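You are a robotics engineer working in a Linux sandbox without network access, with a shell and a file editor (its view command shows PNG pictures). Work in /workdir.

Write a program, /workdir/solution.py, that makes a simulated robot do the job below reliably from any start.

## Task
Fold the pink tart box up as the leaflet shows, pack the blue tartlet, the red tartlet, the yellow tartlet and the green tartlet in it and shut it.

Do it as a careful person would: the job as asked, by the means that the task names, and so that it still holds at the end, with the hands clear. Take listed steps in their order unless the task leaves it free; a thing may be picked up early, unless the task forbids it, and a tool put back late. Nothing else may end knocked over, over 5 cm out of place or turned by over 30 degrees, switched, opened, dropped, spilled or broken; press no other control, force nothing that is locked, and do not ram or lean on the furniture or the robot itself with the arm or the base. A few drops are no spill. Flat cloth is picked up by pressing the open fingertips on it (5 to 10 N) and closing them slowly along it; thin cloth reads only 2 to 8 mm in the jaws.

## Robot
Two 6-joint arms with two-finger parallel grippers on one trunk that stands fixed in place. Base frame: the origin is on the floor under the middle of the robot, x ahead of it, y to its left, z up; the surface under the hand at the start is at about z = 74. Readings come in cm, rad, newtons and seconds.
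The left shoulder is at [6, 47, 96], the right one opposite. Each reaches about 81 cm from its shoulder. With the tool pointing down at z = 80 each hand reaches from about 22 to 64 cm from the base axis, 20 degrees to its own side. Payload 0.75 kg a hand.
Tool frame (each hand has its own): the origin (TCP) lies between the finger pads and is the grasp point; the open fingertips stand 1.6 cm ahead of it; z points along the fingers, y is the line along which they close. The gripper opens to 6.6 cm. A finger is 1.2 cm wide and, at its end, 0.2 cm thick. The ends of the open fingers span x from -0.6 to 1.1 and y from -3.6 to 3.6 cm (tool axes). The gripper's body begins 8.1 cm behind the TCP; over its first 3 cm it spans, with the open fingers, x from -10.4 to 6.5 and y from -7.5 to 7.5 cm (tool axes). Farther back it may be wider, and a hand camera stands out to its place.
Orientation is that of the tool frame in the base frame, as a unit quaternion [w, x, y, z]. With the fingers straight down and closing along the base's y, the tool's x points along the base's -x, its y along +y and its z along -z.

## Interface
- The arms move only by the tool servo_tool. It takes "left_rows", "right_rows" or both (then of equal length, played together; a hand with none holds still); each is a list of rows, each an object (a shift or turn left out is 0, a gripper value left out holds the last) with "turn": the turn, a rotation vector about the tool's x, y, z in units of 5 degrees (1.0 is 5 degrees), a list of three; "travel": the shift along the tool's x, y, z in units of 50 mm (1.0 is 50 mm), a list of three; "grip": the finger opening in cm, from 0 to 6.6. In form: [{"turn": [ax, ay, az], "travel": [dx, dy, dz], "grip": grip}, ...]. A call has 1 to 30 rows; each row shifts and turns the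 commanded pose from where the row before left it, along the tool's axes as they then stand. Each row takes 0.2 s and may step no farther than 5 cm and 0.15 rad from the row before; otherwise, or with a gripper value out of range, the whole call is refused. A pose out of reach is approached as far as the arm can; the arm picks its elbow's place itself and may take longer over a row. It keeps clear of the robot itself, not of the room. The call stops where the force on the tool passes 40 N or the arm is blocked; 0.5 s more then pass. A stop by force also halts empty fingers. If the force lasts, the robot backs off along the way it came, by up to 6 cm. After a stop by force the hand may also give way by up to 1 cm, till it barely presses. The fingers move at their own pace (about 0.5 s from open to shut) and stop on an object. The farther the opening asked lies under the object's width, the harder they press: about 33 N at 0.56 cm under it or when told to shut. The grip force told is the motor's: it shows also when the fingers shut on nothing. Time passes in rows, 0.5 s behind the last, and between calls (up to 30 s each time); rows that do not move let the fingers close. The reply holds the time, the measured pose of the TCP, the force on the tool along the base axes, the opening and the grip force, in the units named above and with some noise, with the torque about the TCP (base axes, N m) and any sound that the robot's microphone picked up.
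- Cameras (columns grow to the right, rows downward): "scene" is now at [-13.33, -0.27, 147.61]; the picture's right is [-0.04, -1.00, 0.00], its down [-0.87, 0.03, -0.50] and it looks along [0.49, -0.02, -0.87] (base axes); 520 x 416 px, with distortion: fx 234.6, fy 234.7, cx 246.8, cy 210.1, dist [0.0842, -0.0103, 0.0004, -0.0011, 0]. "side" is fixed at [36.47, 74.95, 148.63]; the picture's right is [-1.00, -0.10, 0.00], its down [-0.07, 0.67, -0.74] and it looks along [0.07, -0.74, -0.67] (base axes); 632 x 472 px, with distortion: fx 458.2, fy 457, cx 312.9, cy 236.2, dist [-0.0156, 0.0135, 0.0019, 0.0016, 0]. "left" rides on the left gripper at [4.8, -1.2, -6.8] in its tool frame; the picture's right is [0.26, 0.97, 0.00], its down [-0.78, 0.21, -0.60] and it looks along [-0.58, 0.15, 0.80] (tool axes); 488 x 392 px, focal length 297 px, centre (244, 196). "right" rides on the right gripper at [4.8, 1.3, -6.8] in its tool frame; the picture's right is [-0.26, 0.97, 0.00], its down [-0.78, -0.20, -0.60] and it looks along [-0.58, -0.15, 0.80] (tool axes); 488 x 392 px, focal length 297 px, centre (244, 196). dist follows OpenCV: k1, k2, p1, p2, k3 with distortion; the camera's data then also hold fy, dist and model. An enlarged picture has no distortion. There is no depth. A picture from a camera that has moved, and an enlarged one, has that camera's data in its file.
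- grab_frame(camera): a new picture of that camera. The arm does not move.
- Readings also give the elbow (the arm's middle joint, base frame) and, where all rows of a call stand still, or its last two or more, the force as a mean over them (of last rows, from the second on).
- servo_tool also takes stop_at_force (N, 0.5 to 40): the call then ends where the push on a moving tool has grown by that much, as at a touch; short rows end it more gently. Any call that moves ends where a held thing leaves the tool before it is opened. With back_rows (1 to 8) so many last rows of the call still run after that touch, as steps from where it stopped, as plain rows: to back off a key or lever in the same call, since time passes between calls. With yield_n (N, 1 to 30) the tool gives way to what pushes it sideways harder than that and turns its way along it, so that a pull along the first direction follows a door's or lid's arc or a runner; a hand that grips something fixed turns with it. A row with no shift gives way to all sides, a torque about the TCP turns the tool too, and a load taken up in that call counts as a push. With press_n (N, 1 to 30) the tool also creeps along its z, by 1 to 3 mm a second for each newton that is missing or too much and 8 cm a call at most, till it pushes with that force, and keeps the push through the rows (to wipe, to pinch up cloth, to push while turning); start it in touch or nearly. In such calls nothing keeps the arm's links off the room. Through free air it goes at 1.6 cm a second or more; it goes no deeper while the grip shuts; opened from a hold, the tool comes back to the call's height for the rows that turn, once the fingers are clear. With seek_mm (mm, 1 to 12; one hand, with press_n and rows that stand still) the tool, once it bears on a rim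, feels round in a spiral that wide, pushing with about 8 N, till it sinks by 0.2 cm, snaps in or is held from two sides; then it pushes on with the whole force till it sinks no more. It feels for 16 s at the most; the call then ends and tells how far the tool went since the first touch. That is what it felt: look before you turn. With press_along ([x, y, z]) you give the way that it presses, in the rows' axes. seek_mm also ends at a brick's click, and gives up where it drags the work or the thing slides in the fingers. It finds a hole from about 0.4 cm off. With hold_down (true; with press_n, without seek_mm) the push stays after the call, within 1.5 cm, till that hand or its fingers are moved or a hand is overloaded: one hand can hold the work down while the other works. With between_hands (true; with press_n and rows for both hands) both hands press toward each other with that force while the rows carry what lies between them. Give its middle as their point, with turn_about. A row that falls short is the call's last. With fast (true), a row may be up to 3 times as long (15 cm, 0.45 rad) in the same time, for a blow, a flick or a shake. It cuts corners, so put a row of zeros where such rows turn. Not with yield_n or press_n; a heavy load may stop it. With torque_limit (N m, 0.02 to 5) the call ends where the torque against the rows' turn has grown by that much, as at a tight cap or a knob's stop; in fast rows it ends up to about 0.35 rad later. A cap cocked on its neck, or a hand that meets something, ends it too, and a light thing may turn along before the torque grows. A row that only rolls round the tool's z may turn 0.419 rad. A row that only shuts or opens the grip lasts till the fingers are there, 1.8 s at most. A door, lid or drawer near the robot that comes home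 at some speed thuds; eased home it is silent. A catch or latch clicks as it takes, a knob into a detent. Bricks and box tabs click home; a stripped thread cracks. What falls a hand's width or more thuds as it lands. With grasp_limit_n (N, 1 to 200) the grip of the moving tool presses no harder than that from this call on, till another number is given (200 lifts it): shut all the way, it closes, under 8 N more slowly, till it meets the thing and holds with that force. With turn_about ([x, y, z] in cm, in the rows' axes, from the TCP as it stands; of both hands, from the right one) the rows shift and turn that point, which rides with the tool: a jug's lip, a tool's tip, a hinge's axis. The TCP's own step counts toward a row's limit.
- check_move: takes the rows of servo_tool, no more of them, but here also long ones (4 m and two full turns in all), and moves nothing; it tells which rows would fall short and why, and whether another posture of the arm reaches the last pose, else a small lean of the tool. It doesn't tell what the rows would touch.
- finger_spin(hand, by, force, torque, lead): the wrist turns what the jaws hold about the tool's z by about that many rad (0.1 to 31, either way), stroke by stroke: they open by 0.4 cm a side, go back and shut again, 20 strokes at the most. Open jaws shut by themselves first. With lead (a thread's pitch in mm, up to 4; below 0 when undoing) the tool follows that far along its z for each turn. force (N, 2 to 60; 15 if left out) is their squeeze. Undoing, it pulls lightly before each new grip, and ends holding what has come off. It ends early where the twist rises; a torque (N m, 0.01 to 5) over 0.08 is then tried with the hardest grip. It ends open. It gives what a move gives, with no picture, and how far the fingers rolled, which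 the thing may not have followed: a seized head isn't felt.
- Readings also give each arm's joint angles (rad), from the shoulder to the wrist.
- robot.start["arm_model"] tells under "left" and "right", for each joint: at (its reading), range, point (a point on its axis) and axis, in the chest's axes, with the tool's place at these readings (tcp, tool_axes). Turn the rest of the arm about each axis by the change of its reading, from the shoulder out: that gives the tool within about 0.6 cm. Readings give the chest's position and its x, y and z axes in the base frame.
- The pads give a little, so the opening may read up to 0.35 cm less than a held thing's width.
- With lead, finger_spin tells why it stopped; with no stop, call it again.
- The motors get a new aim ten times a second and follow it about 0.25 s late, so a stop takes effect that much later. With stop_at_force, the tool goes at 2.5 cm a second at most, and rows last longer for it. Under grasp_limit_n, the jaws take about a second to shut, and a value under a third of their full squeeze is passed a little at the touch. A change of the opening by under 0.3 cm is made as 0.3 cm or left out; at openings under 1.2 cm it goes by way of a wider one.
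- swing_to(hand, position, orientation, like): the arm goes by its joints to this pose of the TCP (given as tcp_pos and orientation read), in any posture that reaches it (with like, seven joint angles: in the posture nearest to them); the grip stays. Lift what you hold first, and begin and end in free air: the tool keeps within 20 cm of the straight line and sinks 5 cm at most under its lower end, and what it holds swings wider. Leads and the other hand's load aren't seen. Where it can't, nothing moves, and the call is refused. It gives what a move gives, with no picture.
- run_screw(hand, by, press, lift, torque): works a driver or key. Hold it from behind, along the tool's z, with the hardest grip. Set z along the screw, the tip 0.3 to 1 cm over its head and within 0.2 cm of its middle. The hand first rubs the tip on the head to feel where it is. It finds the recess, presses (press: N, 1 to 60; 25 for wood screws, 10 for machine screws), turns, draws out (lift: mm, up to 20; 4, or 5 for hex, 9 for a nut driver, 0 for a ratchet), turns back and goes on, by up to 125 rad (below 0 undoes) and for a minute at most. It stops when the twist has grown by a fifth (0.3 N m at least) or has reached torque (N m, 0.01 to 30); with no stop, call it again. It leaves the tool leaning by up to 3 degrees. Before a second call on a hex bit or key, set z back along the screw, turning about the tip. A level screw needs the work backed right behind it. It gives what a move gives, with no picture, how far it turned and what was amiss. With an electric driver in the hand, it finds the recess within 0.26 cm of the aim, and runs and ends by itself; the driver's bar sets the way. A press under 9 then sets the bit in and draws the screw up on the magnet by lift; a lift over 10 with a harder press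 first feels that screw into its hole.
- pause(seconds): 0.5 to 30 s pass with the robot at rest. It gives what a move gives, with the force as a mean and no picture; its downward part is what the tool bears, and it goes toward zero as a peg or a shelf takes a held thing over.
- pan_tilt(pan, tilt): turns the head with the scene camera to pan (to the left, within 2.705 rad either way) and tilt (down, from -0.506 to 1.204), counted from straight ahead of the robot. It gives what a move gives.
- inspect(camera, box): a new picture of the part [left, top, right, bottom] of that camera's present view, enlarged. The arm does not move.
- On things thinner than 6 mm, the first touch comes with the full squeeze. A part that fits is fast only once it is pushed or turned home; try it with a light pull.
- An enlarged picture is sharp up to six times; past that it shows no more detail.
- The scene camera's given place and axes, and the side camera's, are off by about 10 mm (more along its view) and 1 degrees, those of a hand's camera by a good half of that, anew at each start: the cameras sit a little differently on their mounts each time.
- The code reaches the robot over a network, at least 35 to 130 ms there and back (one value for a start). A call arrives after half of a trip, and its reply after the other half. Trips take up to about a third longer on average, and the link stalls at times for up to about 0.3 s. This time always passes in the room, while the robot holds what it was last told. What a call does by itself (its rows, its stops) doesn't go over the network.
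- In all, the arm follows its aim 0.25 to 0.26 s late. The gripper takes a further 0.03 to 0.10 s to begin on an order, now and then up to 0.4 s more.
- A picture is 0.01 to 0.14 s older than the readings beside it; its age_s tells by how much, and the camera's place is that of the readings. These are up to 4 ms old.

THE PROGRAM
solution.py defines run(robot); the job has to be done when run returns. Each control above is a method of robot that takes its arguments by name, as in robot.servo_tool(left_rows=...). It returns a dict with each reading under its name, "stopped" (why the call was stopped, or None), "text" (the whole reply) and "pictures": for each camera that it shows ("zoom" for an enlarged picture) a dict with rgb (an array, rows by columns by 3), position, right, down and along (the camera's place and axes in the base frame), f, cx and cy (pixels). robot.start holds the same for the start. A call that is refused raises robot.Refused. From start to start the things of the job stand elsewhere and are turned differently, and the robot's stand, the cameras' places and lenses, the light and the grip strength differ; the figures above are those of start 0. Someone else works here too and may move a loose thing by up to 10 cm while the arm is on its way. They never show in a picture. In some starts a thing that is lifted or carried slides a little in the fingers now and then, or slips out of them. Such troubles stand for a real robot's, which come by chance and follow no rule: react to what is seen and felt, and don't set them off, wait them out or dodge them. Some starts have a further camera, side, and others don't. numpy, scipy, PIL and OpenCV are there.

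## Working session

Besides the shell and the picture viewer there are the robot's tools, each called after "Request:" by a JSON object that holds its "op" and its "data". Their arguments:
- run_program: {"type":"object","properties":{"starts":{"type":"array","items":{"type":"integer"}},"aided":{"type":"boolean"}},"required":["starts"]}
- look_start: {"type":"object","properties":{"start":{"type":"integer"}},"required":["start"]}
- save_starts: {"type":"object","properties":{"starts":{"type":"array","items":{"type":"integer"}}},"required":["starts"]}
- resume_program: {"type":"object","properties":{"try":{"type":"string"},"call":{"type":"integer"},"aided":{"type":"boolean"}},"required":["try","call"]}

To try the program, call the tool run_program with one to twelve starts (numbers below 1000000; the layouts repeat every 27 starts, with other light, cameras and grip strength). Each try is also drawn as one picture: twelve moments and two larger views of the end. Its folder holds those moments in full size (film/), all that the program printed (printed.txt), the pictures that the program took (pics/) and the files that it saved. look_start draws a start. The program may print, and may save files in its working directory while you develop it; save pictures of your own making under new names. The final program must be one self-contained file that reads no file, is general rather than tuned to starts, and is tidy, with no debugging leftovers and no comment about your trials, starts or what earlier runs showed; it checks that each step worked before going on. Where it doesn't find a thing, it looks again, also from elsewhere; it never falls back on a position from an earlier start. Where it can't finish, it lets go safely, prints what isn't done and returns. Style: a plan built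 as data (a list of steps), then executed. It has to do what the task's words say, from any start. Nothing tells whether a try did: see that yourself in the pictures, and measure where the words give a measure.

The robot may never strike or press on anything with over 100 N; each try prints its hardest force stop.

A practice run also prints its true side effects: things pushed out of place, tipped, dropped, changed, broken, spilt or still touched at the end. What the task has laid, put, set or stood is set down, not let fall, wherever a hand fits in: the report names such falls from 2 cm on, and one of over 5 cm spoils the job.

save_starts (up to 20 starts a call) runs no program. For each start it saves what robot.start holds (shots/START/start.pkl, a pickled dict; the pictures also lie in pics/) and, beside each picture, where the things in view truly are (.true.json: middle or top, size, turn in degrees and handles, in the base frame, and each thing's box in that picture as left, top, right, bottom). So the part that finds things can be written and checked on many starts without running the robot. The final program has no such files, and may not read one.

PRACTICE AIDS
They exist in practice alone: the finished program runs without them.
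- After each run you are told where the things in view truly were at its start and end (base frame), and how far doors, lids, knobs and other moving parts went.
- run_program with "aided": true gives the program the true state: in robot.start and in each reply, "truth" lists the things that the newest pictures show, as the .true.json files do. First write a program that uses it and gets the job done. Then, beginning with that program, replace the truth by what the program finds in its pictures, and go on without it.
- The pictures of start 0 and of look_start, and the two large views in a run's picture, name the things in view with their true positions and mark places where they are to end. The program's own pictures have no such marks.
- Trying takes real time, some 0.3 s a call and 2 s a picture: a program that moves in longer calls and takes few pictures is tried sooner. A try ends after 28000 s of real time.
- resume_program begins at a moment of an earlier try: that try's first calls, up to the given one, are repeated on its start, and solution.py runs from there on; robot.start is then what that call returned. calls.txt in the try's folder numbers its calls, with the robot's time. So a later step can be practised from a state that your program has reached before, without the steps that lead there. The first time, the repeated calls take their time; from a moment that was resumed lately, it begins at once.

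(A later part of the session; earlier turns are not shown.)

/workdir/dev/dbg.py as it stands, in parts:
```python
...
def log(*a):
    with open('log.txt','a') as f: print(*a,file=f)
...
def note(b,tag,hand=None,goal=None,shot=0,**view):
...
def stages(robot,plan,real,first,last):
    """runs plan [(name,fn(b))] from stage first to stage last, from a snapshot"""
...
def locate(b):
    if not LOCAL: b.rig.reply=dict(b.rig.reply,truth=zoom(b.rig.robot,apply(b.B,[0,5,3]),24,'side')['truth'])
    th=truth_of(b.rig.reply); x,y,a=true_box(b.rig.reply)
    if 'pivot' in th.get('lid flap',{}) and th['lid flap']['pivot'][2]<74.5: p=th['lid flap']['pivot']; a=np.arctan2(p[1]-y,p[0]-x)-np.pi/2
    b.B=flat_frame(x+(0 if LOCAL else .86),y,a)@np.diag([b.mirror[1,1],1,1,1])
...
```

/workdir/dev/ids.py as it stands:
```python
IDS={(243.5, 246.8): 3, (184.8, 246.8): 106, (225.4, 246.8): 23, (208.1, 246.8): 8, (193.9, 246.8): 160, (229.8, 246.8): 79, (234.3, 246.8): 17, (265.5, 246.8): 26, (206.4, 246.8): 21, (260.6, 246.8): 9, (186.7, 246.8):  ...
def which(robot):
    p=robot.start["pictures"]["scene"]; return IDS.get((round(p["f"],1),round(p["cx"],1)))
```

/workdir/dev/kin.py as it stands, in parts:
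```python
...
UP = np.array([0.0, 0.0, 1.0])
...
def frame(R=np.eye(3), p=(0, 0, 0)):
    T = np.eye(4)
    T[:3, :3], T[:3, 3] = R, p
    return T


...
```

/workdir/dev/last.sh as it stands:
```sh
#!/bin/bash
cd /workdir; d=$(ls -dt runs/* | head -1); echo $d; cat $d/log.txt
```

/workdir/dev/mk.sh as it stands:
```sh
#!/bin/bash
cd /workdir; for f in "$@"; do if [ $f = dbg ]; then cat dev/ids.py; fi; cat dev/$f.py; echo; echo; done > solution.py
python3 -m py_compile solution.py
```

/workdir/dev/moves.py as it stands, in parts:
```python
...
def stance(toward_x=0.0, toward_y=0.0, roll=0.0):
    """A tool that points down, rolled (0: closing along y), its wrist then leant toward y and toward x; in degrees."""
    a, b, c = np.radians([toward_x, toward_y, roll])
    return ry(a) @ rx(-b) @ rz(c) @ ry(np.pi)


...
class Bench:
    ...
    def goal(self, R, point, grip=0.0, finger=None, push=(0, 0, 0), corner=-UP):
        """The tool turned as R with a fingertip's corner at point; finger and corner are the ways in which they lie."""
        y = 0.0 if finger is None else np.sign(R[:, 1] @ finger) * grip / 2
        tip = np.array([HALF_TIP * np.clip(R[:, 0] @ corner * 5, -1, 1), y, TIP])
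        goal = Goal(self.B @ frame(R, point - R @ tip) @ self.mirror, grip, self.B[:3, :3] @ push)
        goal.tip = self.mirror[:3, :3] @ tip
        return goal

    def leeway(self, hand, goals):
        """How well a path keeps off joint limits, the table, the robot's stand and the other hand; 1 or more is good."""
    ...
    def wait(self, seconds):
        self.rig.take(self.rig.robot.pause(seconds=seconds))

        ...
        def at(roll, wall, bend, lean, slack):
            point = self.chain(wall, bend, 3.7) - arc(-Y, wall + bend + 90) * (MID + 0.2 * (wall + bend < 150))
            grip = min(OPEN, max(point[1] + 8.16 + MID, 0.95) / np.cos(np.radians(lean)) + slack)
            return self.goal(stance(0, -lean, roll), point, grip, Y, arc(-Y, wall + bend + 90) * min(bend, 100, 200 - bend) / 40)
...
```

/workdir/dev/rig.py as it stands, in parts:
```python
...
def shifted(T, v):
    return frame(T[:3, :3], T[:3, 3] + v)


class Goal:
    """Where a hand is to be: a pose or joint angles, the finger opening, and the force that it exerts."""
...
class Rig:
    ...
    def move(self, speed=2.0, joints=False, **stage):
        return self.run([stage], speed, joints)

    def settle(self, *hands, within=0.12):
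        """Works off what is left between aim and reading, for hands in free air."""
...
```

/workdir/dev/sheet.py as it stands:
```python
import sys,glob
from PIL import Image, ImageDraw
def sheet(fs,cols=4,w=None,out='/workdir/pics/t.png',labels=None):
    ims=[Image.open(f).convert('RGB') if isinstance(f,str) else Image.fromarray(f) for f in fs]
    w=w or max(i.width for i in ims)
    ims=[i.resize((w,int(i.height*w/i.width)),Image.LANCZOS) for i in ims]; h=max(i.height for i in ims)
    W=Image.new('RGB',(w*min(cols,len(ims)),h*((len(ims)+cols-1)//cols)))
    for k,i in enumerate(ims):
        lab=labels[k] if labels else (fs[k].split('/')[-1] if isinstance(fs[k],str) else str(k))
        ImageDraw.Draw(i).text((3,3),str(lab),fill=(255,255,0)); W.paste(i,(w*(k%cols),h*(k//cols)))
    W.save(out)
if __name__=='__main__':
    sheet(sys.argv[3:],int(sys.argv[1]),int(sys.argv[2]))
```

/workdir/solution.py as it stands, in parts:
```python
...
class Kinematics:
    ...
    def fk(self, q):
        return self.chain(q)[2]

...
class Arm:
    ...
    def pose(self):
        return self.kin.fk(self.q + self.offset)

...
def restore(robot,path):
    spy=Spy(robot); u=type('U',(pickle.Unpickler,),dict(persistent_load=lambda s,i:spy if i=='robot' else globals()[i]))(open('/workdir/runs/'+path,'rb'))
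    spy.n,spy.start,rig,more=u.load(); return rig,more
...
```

```bash
cd /workdir; dev/last.sh | grep -v -e choose -e planted -e again -e behind -e insist | cut -c1-160
```

```text
runs/037_start25
#39 pinched at 8.5,-3.8,-0.09 e 0.5,-0.3,-0.4 g5.12/3 | rs=3 box=37.5,-6.1,5 
#41 pried at 8.1,-4.0,0.39 e 0.2,-0.5,0.1 g4.93/7 | rs=34 box=37.3,-6.2,3 
#44 up at 8.1,-3.2,4.38 e -0.7,0.3,-0.0 g6.59/2 | rs=86 box=37.2,-6.1,3 
#51 set at 3.8,-3.0,2.34 e -0.5,0.5,0.2 g6.59/1 |  
#53 free  | rbe=-14 rfe=-14 rs=87 
#63 pinched at -8.6,-3.6,0.04 e -0.7,-0.1,-0.2 g5.22/5 | ls=3 
#65 pried at -8.5,-3.7,0.19 e -0.6,-0.2,-0.1 g5.18/5 | ls=35 
#68 up at -7.9,-3.8,4.50 e 1.0,-0.3,0.1 g6.56/1 | ls=89 box=40.8,-5.8,4 
#76 set at -3.6,-3.9,2.23 e 0.6,-0.4,0.1 g6.53/1 |  
#78 free  | lbe=-22 lfe=-22 ls=90 
#79 == sides  |  
snapshot 79
#86 turned at 3.6,-6.9,1.78 e -0.3,0.3,-0.0 g3.01/0 | rfe=108 rs=85 box=37.5,-6.3,4 
#92 nipped at 6.1,-4.2,1.60 e -0.0,-0.2,-0.2 g2.24/0 | rfe=154 rs=89 box=37.5,-6.2,4 
#94 free  | rfe=91 rs=85 
#101 turned at -4.3,-7.0,1.73 e -0.4,0.3,-0.1 g2.98/0 | lfe=112 ls=88 
#110 nipped at -6.1,-4.1,1.60 e -0.0,-0.1,-0.2 g2.14/1 | lfe=156 ls=90 
#112 free  | lfe=93 ls=88 
#113 == fears  |  
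snapshot 113
#131 turned at 3.9,7.1,1.74 e -0.0,-0.1,-0.1 g3.01/0 | rbe=105 rs=86 box=38.4,-5.2,4 
#140 nipped at 6.0,4.3,1.76 e 0.0,0.2,-0.0 g2.27/1 | rbe=152 rs=88 
#142 free  | rbe=91 rs=85 
#148 turned at -4.2,7.1,1.97 e -0.3,-0.1,0.2 g3.04/0 | lbe=108 box=38.4,-5.4,4 
#155 nipped at -5.9,4.4,1.38 e 0.1,0.3,-0.4 g2.30/0 | lbe=151 ls=90 rbe=90 rfe=90 box=38.6,-5.6,4 
#157 free  | lbe=90 ls=85 
#158 == bears  |  
snapshot 158
#170 == hold2  | box=38.5,-5.8,4 
snapshot 170
#178 pinched at 0.1,-14.6,0.02 e 0.1,-0.3,-0.3 g5.50/6 | iw=4 
#180 pried at 0.1,-14.7,0.14 e 0.1,-0.5,-0.1 g5.22/7 | iw=30 wt=6 
#183 lifted at 0.4,-14.9,4.77 e 0.4,-0.3,0.4 g1.63/2 | fw=7 iw=66 wt=12 box=38.5,-5.6,4 
#184 taken at 0.4,-14.4,4.46 e 0.4,-0.0,0.2 g0.19/33 | fw=4 iw=74 
#187 up at 0.4,-7.8,10.24 e 0.4,0.5,0.9 g0.19/33 | fw=88 iw=13 wt=-3 
#189 free  | fw=49 iw=28 wt=0 
#190 == front  |  
snapshot 190
#193 wall at 0.0,-6.1,9.43 e 0.0,0.0,0.0 g5.60/1 | fw=82 iw=49 wt=5 
#195 level at -0.0,-4.2,6.93 e -0.0,0.1,-0.0 g5.54/1 | fw=87 iw=75 wt=11 
#197 over at 0.3,-4.8,4.77 e 0.3,-0.1,0.4 g4.54/2 | fw=83 iw=108 lfe=89 ls=86 rfe=89 rs=86 
#200 down at 0.4,-6.6,2.95 e 0.4,-0.1,0.3 g2.18/3 | fw=90 iw=137 lbe=89 lfe=90 ls=90 rfe=90 rs=90 wt=16 box=38.7,-6.0,4 
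#201 nip at 0.4,-8.1,2.74 e 0.4,-0.3,0.6 g1.22/20 | iw=128 wt=43 box=38.8,-6.0,4 
#202 nip at 0.4,-8.3,2.52 e 0.4,-0.4,0.4 g0.80/33 | iw=121 wt=59 box=38.8,-5.9,4 
#203 nip at 0.4,-8.2,2.52 e 0.4,-0.4,0.4 g0.80/33 | iw=120 
#205 nip at 0.4,-8.2,2.52 e 0.4,-0.4,0.4 g0.80/33 |  
#206 push at 0.5,-8.2,2.52 e 0.5,-0.4,0.4 g0.80/33 | wt=60 
#207 == roll  |  
snapshot 207
```

```bash
cd /workdir; cat > dev/e10.py <<'E'
import itertools
def test(b):
    b.locate(); p=[-6.0,-7.7,6.35]
    opts=list(itertools.product((-10,-20,-30,-40),(10,20,30,40),(0,90,-90,180,45,-45,135,-135)))
    path=lambda how:[b.goal(stance(*how),np.array(p)+UP*z) for z in(0,3)]
    sc=sorted(((round(b.leeway(b.back,path(o)),2),o,b.why) for o in opts),key=lambda t:-t[0])
    for s in sc[:5]: log(s)
    how=sc[0][1]; g=path(how)[0]
    b.run(b.front,[Goal(push=-UP*3)],rows=3)
    T=g.at@frame(p=[0,0,-9]); b.rig.move(3.5,True,**{b.back:Goal(shifted(T,UP*2),0)}); b.run(b.back,[Goal(shifted(g.at,UP*1))]); b.rig.settle(b.back)
    note(b,'hover',b.back,g,shot=2)
    for f in(6,12,18,24):
        b.run(b.back,[g,Goal(push=-UP*f)] if f==6 else [Goal(push=-UP*f)],rows=3); b.wait(2); note(b,'press %d'%f,b.back,g)
    for w in(0.62,0.9,1.3):
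        b.run(b.front,[Goal(grip=w)],rows=4); b.wait(2); note(b,'grip %.1f'%w,b.back,g)
    note(b,'end',b.back,g,shot=2)
def run(robot): stages(robot,[('test',test)],'037_start25/state_207.pkl','test','test')
E
dev/mk.sh kin blank rig calib moves dbg e10
```

```text
(no output)
```

Request:
{"op": "resume_program", "data": {"try": "037_start25", "call": 207, "aided": true}}

```text
start 25: the program ran to its end; ended at 468 s after 24 calls; force stops 0; side effects: tartbox front is still touched; tartbox roll is still touched; picture: runs/038_start25/film.png
truly, at the start (base frame, cm): pink tart box middle [37.1, -6.0, 74.1], turned 5.0 degrees; blue tartlet middle [40.7, 36.2, 75.4], turned -72.0 degrees; pink tart box inside top [37.1, -5.8, 74.3], turned 5.0 degrees; red tartlet middle [49.4, 30.6, 75.4], turned 43.0 degrees; yellow tartlet middle [31.8, -40.3, 75.4], turned 9.0 degrees; green tartlet middle [42.1, -41.3, 75.4], turned -137.0 degrees; pink tart box back wall middle [36.1, 5.0, 74.1], turned to -0.0 degrees (shut 90.0, open 0.0); pink tart box lid middle [35.2, 15.5, 74.1], turned to 0.0 degrees (shut 90.0, open 0.0); pink tart box left back ear middle [25.2, 3.8, 74.1], turned to 0.0 degrees (shut 90.0, open 0.0); pink tart box right back ear middle [47.1, 5.7, 74.1], turned to 0.0 degrees (shut 90.0, open 0.0); pink tart box left lid wing middle [25.3, 15.0, 74.1], turned to 0.0 degrees (shut 90.0, open 0.0); pink tart box right lid wing middle [45.1, 16.7, 74.1], turned to 0.0 degrees (shut 90.0, open 0.0); pink tart box left side middle [26.1, -6.9, 74.1], turned to -0.0 degrees (shut 90.0, open 0.0); pink tart box left front ear middle [27.1, -17.6, 74.1], turned to -0.0 degrees (shut 90.0, open 0.0); pink tart box front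 wall middle [38.0, -17.0, 74.1], turned to -0.0 degrees (shut 90.0, open 0.0); pink tart box wall top middle [38.3, -20.1, 74.1], turned to -0.0 degrees (shut 90.0, open 0.0)
truly, at the end (base frame, cm): pink tart box middle [40.5, -5.2, 74.2], turned 4.0 degrees; blue tartlet middle [40.7, 36.2, 75.4], turned -72.0 degrees; pink tart box inside top [40.5, -5.0, 74.3], turned 4.0 degrees; red tartlet middle [49.4, 30.6, 75.4], turned 43.0 degrees; yellow tartlet middle [31.8, -40.3, 75.4], turned 9.0 degrees; green tartlet middle [42.1, -41.3, 75.4], turned -137.0 degrees; pink tart box wall top middle [41.0, -12.9, 79.8], turned to 94.0 degrees (shut 90.0, open 0.0); pink tart box front wall middle [41.1, -13.3, 77.0], turned to 90.4 degrees (shut 90.0, open 0.0); pink tart box inner wall middle [41.0, -12.6, 77.0], turned to 86.4 degrees (shut 90.0, open 0.0); pink tart box left front ear middle [35.9, -13.3, 77.0], turned to 90.0 degrees (shut 90.0, open 0.0); pink tart box right front ear middle [46.2, -12.6, 77.0], turned to 90.0 degrees (shut 90.0, open 0.0); pink tart box left side middle [32.4, -5.8, 77.0], turned to 90.2 degrees (shut 90.0, open 0.0); pink tart box right side middle [48.6, -4.6, 77.0], turned to 90.2 degrees (shut 90.0, open 0.0); pink tart box left back ear middle [34.8, 2.3, 77.0], turned to 89.3 degrees (shut 90.0, open 0.0); pink tart box right back ear middle [45.1, 3.0, 77.0], turned to 90.1 degrees (shut 90.0, open 0.0); pink tart box back wall middle [39.7, 5.8, 74.2], turned to 0.0 degrees (shut 90.0, open 0.0)
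truly, parts that move: pink tart box back wall turns from 90 (shut) to 0 (open) degrees: -0 at the start, -1.9 to 3.4 on the way, 0 at the end; pink tart box lid turns from 90 (shut) to 0 (open) degrees: 0 at the start, -0.3 to 0 on the way, -0 at the end; pink tart box left back ear turns from 90 (shut) to 0 (open) degrees: 0 at the start, -44.3 to 151.1 on the way, 89.3 at the end; pink tart box right back ear turns from 90 (shut) to 0 (open) degrees: 0 at the start, -30.7 to 152.2 on the way, 90.1 at the end; pink tart box left lid wing turns from 90 (shut) to 0 (open) degrees: 0 at the start, 0 to 0.1 on the way, 0 at the end; pink tart box right lid wing turns from 90 (shut) to 0 (open) degrees: 0 at the start, 0 to 0.1 on the way, 0.1 at the end; pink tart box left side turns from 90 (shut) to 0 (open) degrees: -0 at the start, -0 to 150.8 on the way, 90.2 at the end; pink tart box left front ear turns from 90 (shut) to 0 (open) degrees: -0 at the start, -44.4 to 156.4 on the way, 90 at the end
```

```bash
cd /workdir; dev/last.sh | cut -c1-200; d=$(ls -dt runs/* | head -1); python3 dev/sheet.py 2 632 $(ls $d/pics/*_zoom.png | tail -3 | head -2)
```

```text
runs/038_start25
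(np.float64(-0.56), (-40, 20, -90), array([ 3.1,  1.1, 11.3, 19.4, -0.6,  3. ,  7.1]))
(np.float64(-0.65), (-40, 20, 0), array([ 3.1,  1.2, 11.2,  8.9, -0.7,  3.5,  7.7]))
(np.float64(-0.65), (-40, 20, 45), array([ 3. ,  1.2, 11.2,  3.5, -0.7,  3.1,  7.3]))
(np.float64(-0.69), (-40, 40, 0), array([ 1. ,  2.1,  7.8,  4.5, -0.7,  2.9,  5.8]))
(np.float64(-0.7), (-40, 30, 0), array([ 1.9,  1.7, 10.2,  7.5, -0.7,  3.3,  5.6]))
#215 hover at -5.9,-7.6,7.35 e 0.1,0.1,1.0 g0.00/24 | bw=-2 box=39.9,-5.5,4 t3 
#217 press 6 at -5.9,-7.7,6.45 e 0.1,-0.0,0.1 g0.00/23 | bw=2 box=40.5,-5.5,4 t10 
#219 press 12 at -5.9,-7.7,6.44 e 0.1,0.0,0.1 g0.00/23 | box=40.5,-5.5,4 t11 
#221 press 18 at -5.9,-7.7,6.44 e 0.1,0.0,0.1 g0.00/23 | iw=119 
#223 press 24 at -5.9,-7.6,6.43 e 0.1,0.1,0.1 g0.00/23 | bw=3 
#225 grip 0.6 at -5.9,-7.5,6.27 e 0.1,0.2,-0.1 g0.00/24 | iw=103 wt=78 box=40.5,-5.4,4 t12 
   #226 servo_tool ['heard: click, click']
#227 grip 0.9 at -5.9,-7.4,6.21 e 0.1,0.3,-0.1 g0.00/23 | iw=96 wt=84 box=40.5,-5.4,5 t12 
#229 grip 1.3 at -5.0,-6.9,5.81 e 1.0,0.8,-0.5 g0.00/23 | bw=0 iw=86 wt=94 box=40.5,-5.2,4 
#230 end at -5.0,-6.9,5.81 e 1.0,0.8,-0.5 g0.00/23 |  
#231 == test  |  
snapshot 231
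```

View /workdir/pics/t.png

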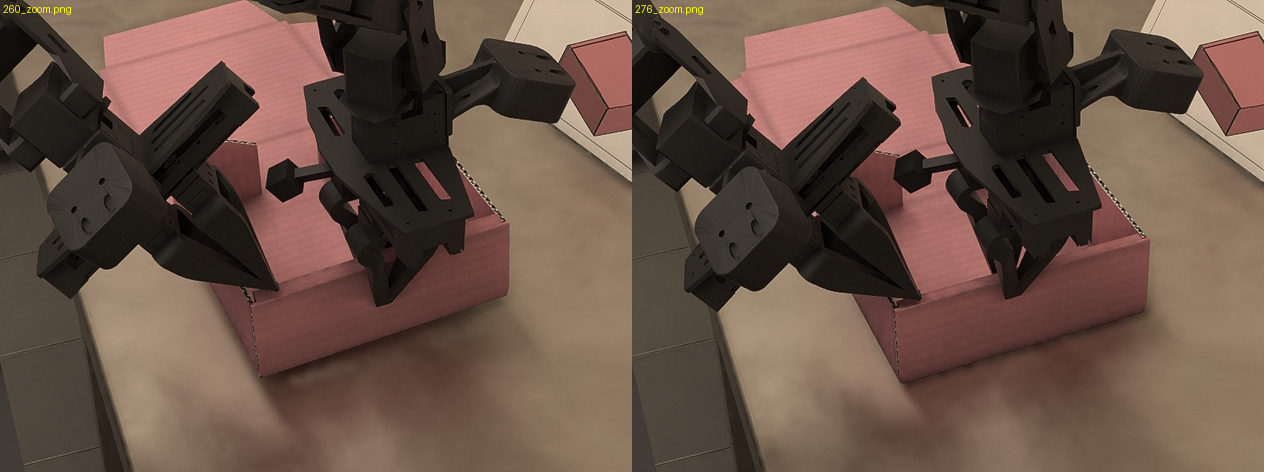

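```bash
cd /workdir; cat > dev/peek.py <<'E'
import os,pickle,runpy,sys,numpy as np
g=runpy.run_path('/workdir/solution.py'); G=g['restore'].__globals__; G.update(g); globals().update(g)
class R: start={}; Refused=Exception
def state_of(p): return restore(R,p)
if __name__=='__main__':
  for p in sys.argv[1:]:
    rig,m=restore(R,p); print(p)
    for h,a in rig.arm.items(): print('  ',h,'pos',a.pose()[:3,3],'aim',a.goal()[:3,3],'cmd-read',a.command[:3,3]-a.kin.fk(a.q)[:3,3],'push',a.push,'read force',a.force)
E
python3 dev/peek.py 034_start25/state_29.pkl 035_start25/state_52.pkl 037_start25/state_{79,113,190,207}.pkl 038_start25/state_231.pkl; python3 dev/sheet.py 4 400 runs/038_start25/film/{04,05,06,07}*.png; ls runs/038_start25/film | tr '\n' ' '
```

```text
00_46s.png 01_68s.png 02_86s.png 03_109s.png 04_132s.png 05_156s.png 06_196s.png 07_234s.png 08_283s.png 09_351s.png 10_413s.png 11_468s.png 
```

```bash
cd /workdir; ls; wc -l dev/*.py; cat dev/mk.sh dev/last.sh
```

```text
__pycache__
dev
pics
runs
shots
snap
solution.py
start0
    6 dev/blank.py
  146 dev/calib.py
   73 dev/dbg.py
   24 dev/e1.py
   17 dev/e10.py
   19 dev/e2.py
   32 dev/e3.py
   20 dev/e3b.py
   33 dev/e4.py
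   44 dev/e5.py
   25 dev/e6.py
   22 dev/e7.py
   38 dev/e8.py
   17 dev/e9.py
   47 dev/fit0.py
    3 dev/ids.py
  111 dev/kin.py
    6 dev/mkids.py
  281 dev/moves.py
    8 dev/peek.py
   31 dev/raw.py
  189 dev/rig.py
   13 dev/sheet.py
  186 dev/sim.py
   28 dev/slackfit.py
   53 dev/stub.py
 1472 total
#!/bin/bash
cd /workdir; for f in "$@"; do if [ $f = dbg ]; then cat dev/ids.py; fi; cat dev/$f.py; echo; echo; done > solution.py
python3 -m py_compile solution.py
#!/bin/bash
cd /workdir; d=$(ls -dt runs/* | head -1); echo $d; cat $d/log.txt
```

```bash
cd /workdir; cat dev/kin.py dev/blank.py dev/rig.py
```

```text
import numpy as np
import cv2
from scipy.spatial.transform import Rotation

SIDE = {"left": 1.0, "right": -1.0}
UP = np.array([0.0, 0.0, 1.0])


def unit(v):
    v = np.asarray(v, float)
    return v / np.linalg.norm(v)


def rot(v):
    return cv2.Rodrigues(np.asarray(v, float))[0]


def rotvec(R):
    return Rotation.from_matrix(R).as_rotvec()


def frame(R=np.eye(3), p=(0, 0, 0)):
    T = np.eye(4)
    T[:3, :3], T[:3, 3] = R, p
    return T


def inv(T):
    return frame(T[:3, :3].T, -T[:3, :3].T @ T[:3, 3])


def apply(T, pts):
    return np.asarray(pts, float) @ T[:3, :3].T + T[:3, 3]


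def wrap(a):
    return (a + np.pi) % (2 * np.pi) - np.pi


def rx(a):
    c, s = np.cos(a), np.sin(a)
    return np.array([[1, 0, 0], [0, c, -s], [0, s, c]])


def ry(a):
    c, s = np.cos(a), np.sin(a)
    return np.array([[c, 0, s], [0, 1, 0], [-s, 0, c]])


def rz(a):
    c, s = np.cos(a), np.sin(a)
    return np.array([[c, -s, 0], [s, c, 0], [0, 0, 1]])


class Kinematics:
    """Closed-form model of one arm: yaw, shoulder, elbow, forearm roll, wrist pitch, wrist roll."""
    UPPER, BEND, FORE, HAND = 30.594, 0.1974, 30.0, 19.98
    LOW = np.array([-3.054, -1.815, 0.035, -3.054, -1.832, -3.054])
    HIGH = np.array([3.054, 1.221, 3.106, 3.054, 2.199, 3.054])

    def __init__(self, hand):
        self.s = -SIDE[hand]
        self.shoulder = np.array([6.0, 47.0 * SIDE[hand], 96.0])

    def chain(self, q):
        """Elbow, wrist and the tool's frame."""
        A = rz(self.s * q[0])
        elbow = self.shoulder + A @ ry(q[1] + self.BEND) @ [0, 0, self.UPPER]
        F = A @ ry(q[1] + q[2])
        wrist = elbow + F[:, 2] * self.FORE
        R = F @ rz(self.s * q[3]) @ ry(q[4]) @ rz(self.s * q[5])
        return elbow, wrist, frame(R, wrist + R[:, 2] * self.HAND)

    def fk(self, q):
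        return self.chain(q)[2]

    def ik(self, T, near=None):
        """Joint angles for a tool frame, or None where the wrist is out of reach."""
        w = T[:3, 3] - T[:3, 2] * self.HAND - self.shoulder
        yaw, r, d = np.arctan2(w[1], w[0]), np.hypot(w[0], w[1]), np.linalg.norm(w)
        c = (d * d - self.UPPER ** 2 - self.FORE ** 2) / (2 * self.UPPER * self.FORE)
        if abs(c) > 1:
            return None
        fold = np.arccos(c)
        lean = np.arctan2(r, w[2]) - np.arctan2(self.FORE * np.sin(fold), self.UPPER + self.FORE * c)
        q1, q2 = lean - self.BEND, fold + self.BEND
        W = (rz(yaw) @ ry(q1 + q2)).T @ T[:3, :3]
        a, b, g = np.arctan2(W[1, 2], W[0, 2]), np.arccos(np.clip(W[2, 2], -1, 1)), np.arctan2(W[2, 1], -W[2, 0])
        options = [np.array([self.s * yaw, q1, q2, self.s * a, b, self.s * g]),
                   np.array([self.s * yaw, q1, q2, self.s * wrap(a + np.pi), -b, self.s * wrap(g + np.pi)])]
        if near is None:
            return options[0]
        return min(options, key=lambda o: np.abs(o - near).sum() + 9 * np.any((o < self.LOW - 0.08) | (o > self.HIGH + 0.08)))

    def jacobian(self, q):
        T = self.fk(q)
        J = np.zeros((6, 6))
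        for j in range(6):
            U = self.fk(q + 1e-5 * np.eye(6)[j])
            D = U[:3, :3] @ T[:3, :3].T
            J[:, j] = np.r_[U[:3, 3] - T[:3, 3], D[2, 1], D[0, 2], D[1, 0]] / 1e-5
        return J


def read_pose(reply, hand):
    w, x, y, z = reply[hand + "_orientation"]
    return frame(Rotation.from_quat([x, y, z, w]).as_matrix(), reply[hand + "_tcp_pos"])


def read_joints(reply, hand):
    return np.delete(np.array(reply[hand + "_joint angles"], float), 2)
CARD = 0.28
WING = [(7.7, 14.5), (8.7, 14.65), (9.9, 15.5), (11.3, 17.3), (12.55, 19.7), (12.55, 26.55), (7.7, 28.45)]
HALF = ([(0, -19.87), (2.8, -19.87), (2.9, -20.19), (6.0, -20.19), (6.15, -19.87), (7.7, -19.87), (7.7, -13.86), (8.16, -13.86),
         (8.35, -13.7), (12.7, -13.7), (13.7, -11.7), (13.7, -7.82), (13.87, -7.82), (13.87, 7.82), (13.7, 7.82), (13.7, 11.7),
         (12.7, 13.7), (8.35, 13.7), (8.16, 13.86), (7.7, 13.86)] + WING + [(7.7, 29.16), (7.2, 29.16), (6.1, 33.95), (0, 33.95)])
OUTLINE = np.array(HALF + [(-x, y) for x, y in HALF[-2:0:-1]])
TABLE = 74.0
TIP = 1.6
OPEN = 6.6


class Failed(Exception):
    """A step that cannot be carried out."""


def delta(x):
    return frame(rot(x[3:]), x[:3])


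def blend(A, B, t):
    return frame(A[:3, :3] @ rot(rotvec(A[:3, :3].T @ B[:3, :3]) * t), A[:3, 3] + (B[:3, 3] - A[:3, 3]) * t)


def shifted(T, v):
    return frame(T[:3, :3], T[:3, 3] + v)


class Goal:
    """Where a hand is to be: a pose or joint angles, the finger opening, and the force that it exerts."""

    def __init__(self, at=None, grip=None, push=(0, 0, 0)):
        self.at, self.grip, self.push = at, grip, np.array(push, float)


class Arm:
    """One arm: its aim, the slack of its joints, and the errors of its readings."""
    SLACK = np.array([0.003, 0.019, 0.010, 0.004, 0.006, 0.003])
    SAG = np.array([0, -0.007, 0.001, 0, -0.003, 0])
    STIFF = np.array([43.0, 200.0, 210.0, 78.0, 37.0, 10.0])

    def __init__(self, hand, reply):
        self.hand, self.kin = hand, Kinematics(hand)
        self.offset = np.zeros(6)
        self.mount = np.eye(4)
        self.learnt = np.zeros((2, 6))
        self.grip = reply[hand + "_gripper_width"]
        self.read(reply)
        self.restart()

    def read(self, reply):
        joints = read_joints(reply, self.hand)
        fine = self.kin.ik(read_pose(reply, self.hand), joints)
        self.q = fine if fine is not None and np.abs(fine - joints).max() < 0.01 else joints
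        self.force = np.array(reply[self.hand + "_wrist_force"], float)
        self.width = reply[self.hand + "_gripper_width"]

    def restart(self):
        self.aim, self.way, self.push = self.q.copy(), np.zeros(6), np.zeros(3)
        self.command = self.kin.fk(self.q)

    def point(self):
        return self.aim, self.grip, self.push

    def pose(self):
        return self.kin.fk(self.q + self.offset)

    def goal(self):
        return self.kin.fk(self.aim + self.offset)

    def solve(self, T, near=None):
        """Joint angles that put the tool truly at T with the wrist bent downward, or None."""
        q = self.kin.ik(T)
        if q is None:
            return None
        q = q - self.offset
        return q if np.all(q > self.kin.LOW + [.05, .05, .3, .05, 1.93, .05]) and np.all(q < self.kin.HIGH - 0.05) else None

    def exerted(self, tip=(0, 0, TIP)):
        """The force that a point of the tool exerts, from how far the joints lag behind their command."""
        J = self.kin.jacobian(self.q)
        lever = self.kin.fk(self.q)[:3, :3] @ tip
        J = (J[:3] + np.cross(J[3:].T, lever).T) / 100
        lag = self.kin.ik(self.command, self.q) - self.q - self.SAG - self.learnt.mean(0)
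        doubt = self.SLACK + 0.002
        return np.linalg.lstsq(J.T / (self.STIFF * doubt)[:, None], lag / doubt, rcond=None)[0]

    def learn(self):
        """Corrects the slack of the joints that have come to rest in free air."""
        miss = self.aim - self.q
        for side, way in enumerate((-1, 1)):
            self.learnt[side] = np.clip(self.learnt[side] + np.where(self.way * way > 0.9, miss, 0), -0.018, 0.018)
        self.way = np.where(np.abs(miss) > 0.001, np.sign(miss), self.way)

    def lead(self, q, grip, push):
        """The joint command for an aim: led by the slack the way that each joint moves, and by its give under the push."""
        self.way = np.clip(self.way + 12 * (q - self.aim) / self.SLACK, -1, 1)
        self.aim, self.grip, self.push = q, grip, push
        slack = self.way * self.SLACK + (self.learnt[0] * (1 - self.way) + self.learnt[1] * (1 + self.way)) / 2
        return self.kin.fk(q + self.SAG + slack + self.kin.jacobian(q)[:3].T @ push / 100 / self.STIFF)

    def parts(self, command):
        step = inv(self.command) @ command
        return int(max(np.linalg.norm(step[:3, 3]) / 4.8, np.linalg.norm(rotvec(step[:3, :3])) / 0.145)) + 1

    def rows(self, command, parts):
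        rows, begin = [], self.command
        for i in range(1, parts + 1):
            pose = blend(begin, command, i / parts)
            step, self.command = inv(self.command) @ pose, pose
            rows.append({"travel": (step[:3, 3] / 5).tolist(), "turn": (np.degrees(rotvec(step[:3, :3])) / 5).tolist(),
                         "grip": float(np.clip(self.grip, 0, OPEN))})
        return rows


class Rig:
    """Both arms, moved in true poses of the base frame."""

    def __init__(self, robot):
        self.robot, self.reply = robot, robot.start
        self.arm = {hand: Arm(hand, robot.start) for hand in SIDE}

    def take(self, reply):
        self.reply = reply
        for arm in self.arm.values():
            arm.read(reply)
        return reply

    def play(self, paths, **options):
        """Runs one list of (joints, grip, push) for each hand, all of one length."""
        rows = {hand: [] for hand in paths}
        for points in zip(*paths.values()):
            commands = {hand: self.arm[hand].lead(*point) for hand, point in zip(paths, points)}
            parts = max(self.arm[hand].parts(command) for hand, command in commands.items())
            for hand, command in commands.items():
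                rows[hand] += self.arm[hand].rows(command, parts)
        for i in range(0, max(map(len, rows.values())), 30):
            reply = self.take(self.robot.servo_tool(**{hand + "_rows": rows[hand][i:i + 30] for hand in rows}, **options))
            if reply["stopped"] or "out of reach" in reply["text"]:
                for arm in self.arm.values():
                    arm.restart()
                return False
        return True

    def run(self, stages, speed=2.0, joints=False, **options):
        """Goes through stages {hand: pose or (pose, grip)}: on straight lines, or by the joints."""
        hands = [hand for hand in SIDE if any(hand in stage for stage in stages)]
        paths = {hand: [self.arm[hand].point()] for hand in hands}
        for stage in stages:
            n = stage.get("rows", 1)
            while True:
                legs = {hand: self.leg(hand, paths[hand][-1], stage.get(hand), n, joints) for hand in hands}
                need = max(self.strain(hand, [paths[hand][-1]] + legs[hand], stage.get("speed", speed)) for hand in hands)
                if need <= 1.001:
                    break
                n = max(n + 1, int(n * need))
                if n > 150:
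                    raise Failed("a move passes a singular posture")
            for hand in hands:
                paths[hand] += legs[hand]
        return self.play({hand: path[1:] for hand, path in paths.items()}, **options)

    def leg(self, hand, begin, target, n, joints):
        arm, (q, grip, push) = self.arm[hand], begin
        if target is None:
            return [begin] * n
        goal = target if isinstance(target, Goal) else Goal(target)
        target, end_grip = q if goal.at is None else goal.at, grip if goal.grip is None else goal.grip
        start, points = arm.kin.fk(q + arm.offset), []
        end = target if target.ndim == 1 else arm.solve(target, q) if joints else None
        for i in range(1, n + 1):
            q = begin[0] + (end - begin[0]) * i / n if end is not None else arm.solve(blend(start, target, i / n), q)
            if q is None:
                raise Failed(f"the {hand} arm does not reach {np.round(target[:3, 3])}")
            points.append((q, grip + (end_grip - grip) * i / n, push + (goal.push - push) * i / n))
        return points

    def strain(self, hand, path, speed):
        """The longest step of a path, as a share of what a row may do."""
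        poses = [self.arm[hand].kin.fk(q) for q, _, _ in path]
        steps = [inv(a) @ b for a, b in zip(poses, poses[1:])]
        return max(max(np.linalg.norm(s[:3, 3]) for s in steps) / speed, max(np.linalg.norm(rotvec(s[:3, :3])) for s in steps) / 0.1,
                   np.abs(np.diff([q for q, _, _ in path], axis=0)).max() / 0.2)

    def move(self, speed=2.0, joints=False, **stage):
        return self.run([stage], speed, joints)

    def settle(self, *hands, within=0.12):
        """Works off what is left between aim and reading, for hands in free air."""
        for _ in range(3):
            off = [h for h in hands if np.linalg.norm(self.arm[h].pose()[:3, 3] - self.arm[h].goal()[:3, 3]) > within]
            if not off:
                return
            for hand in off:
                self.arm[hand].learn()
            self.play({h: [self.arm[h].point()] for h in off})
```

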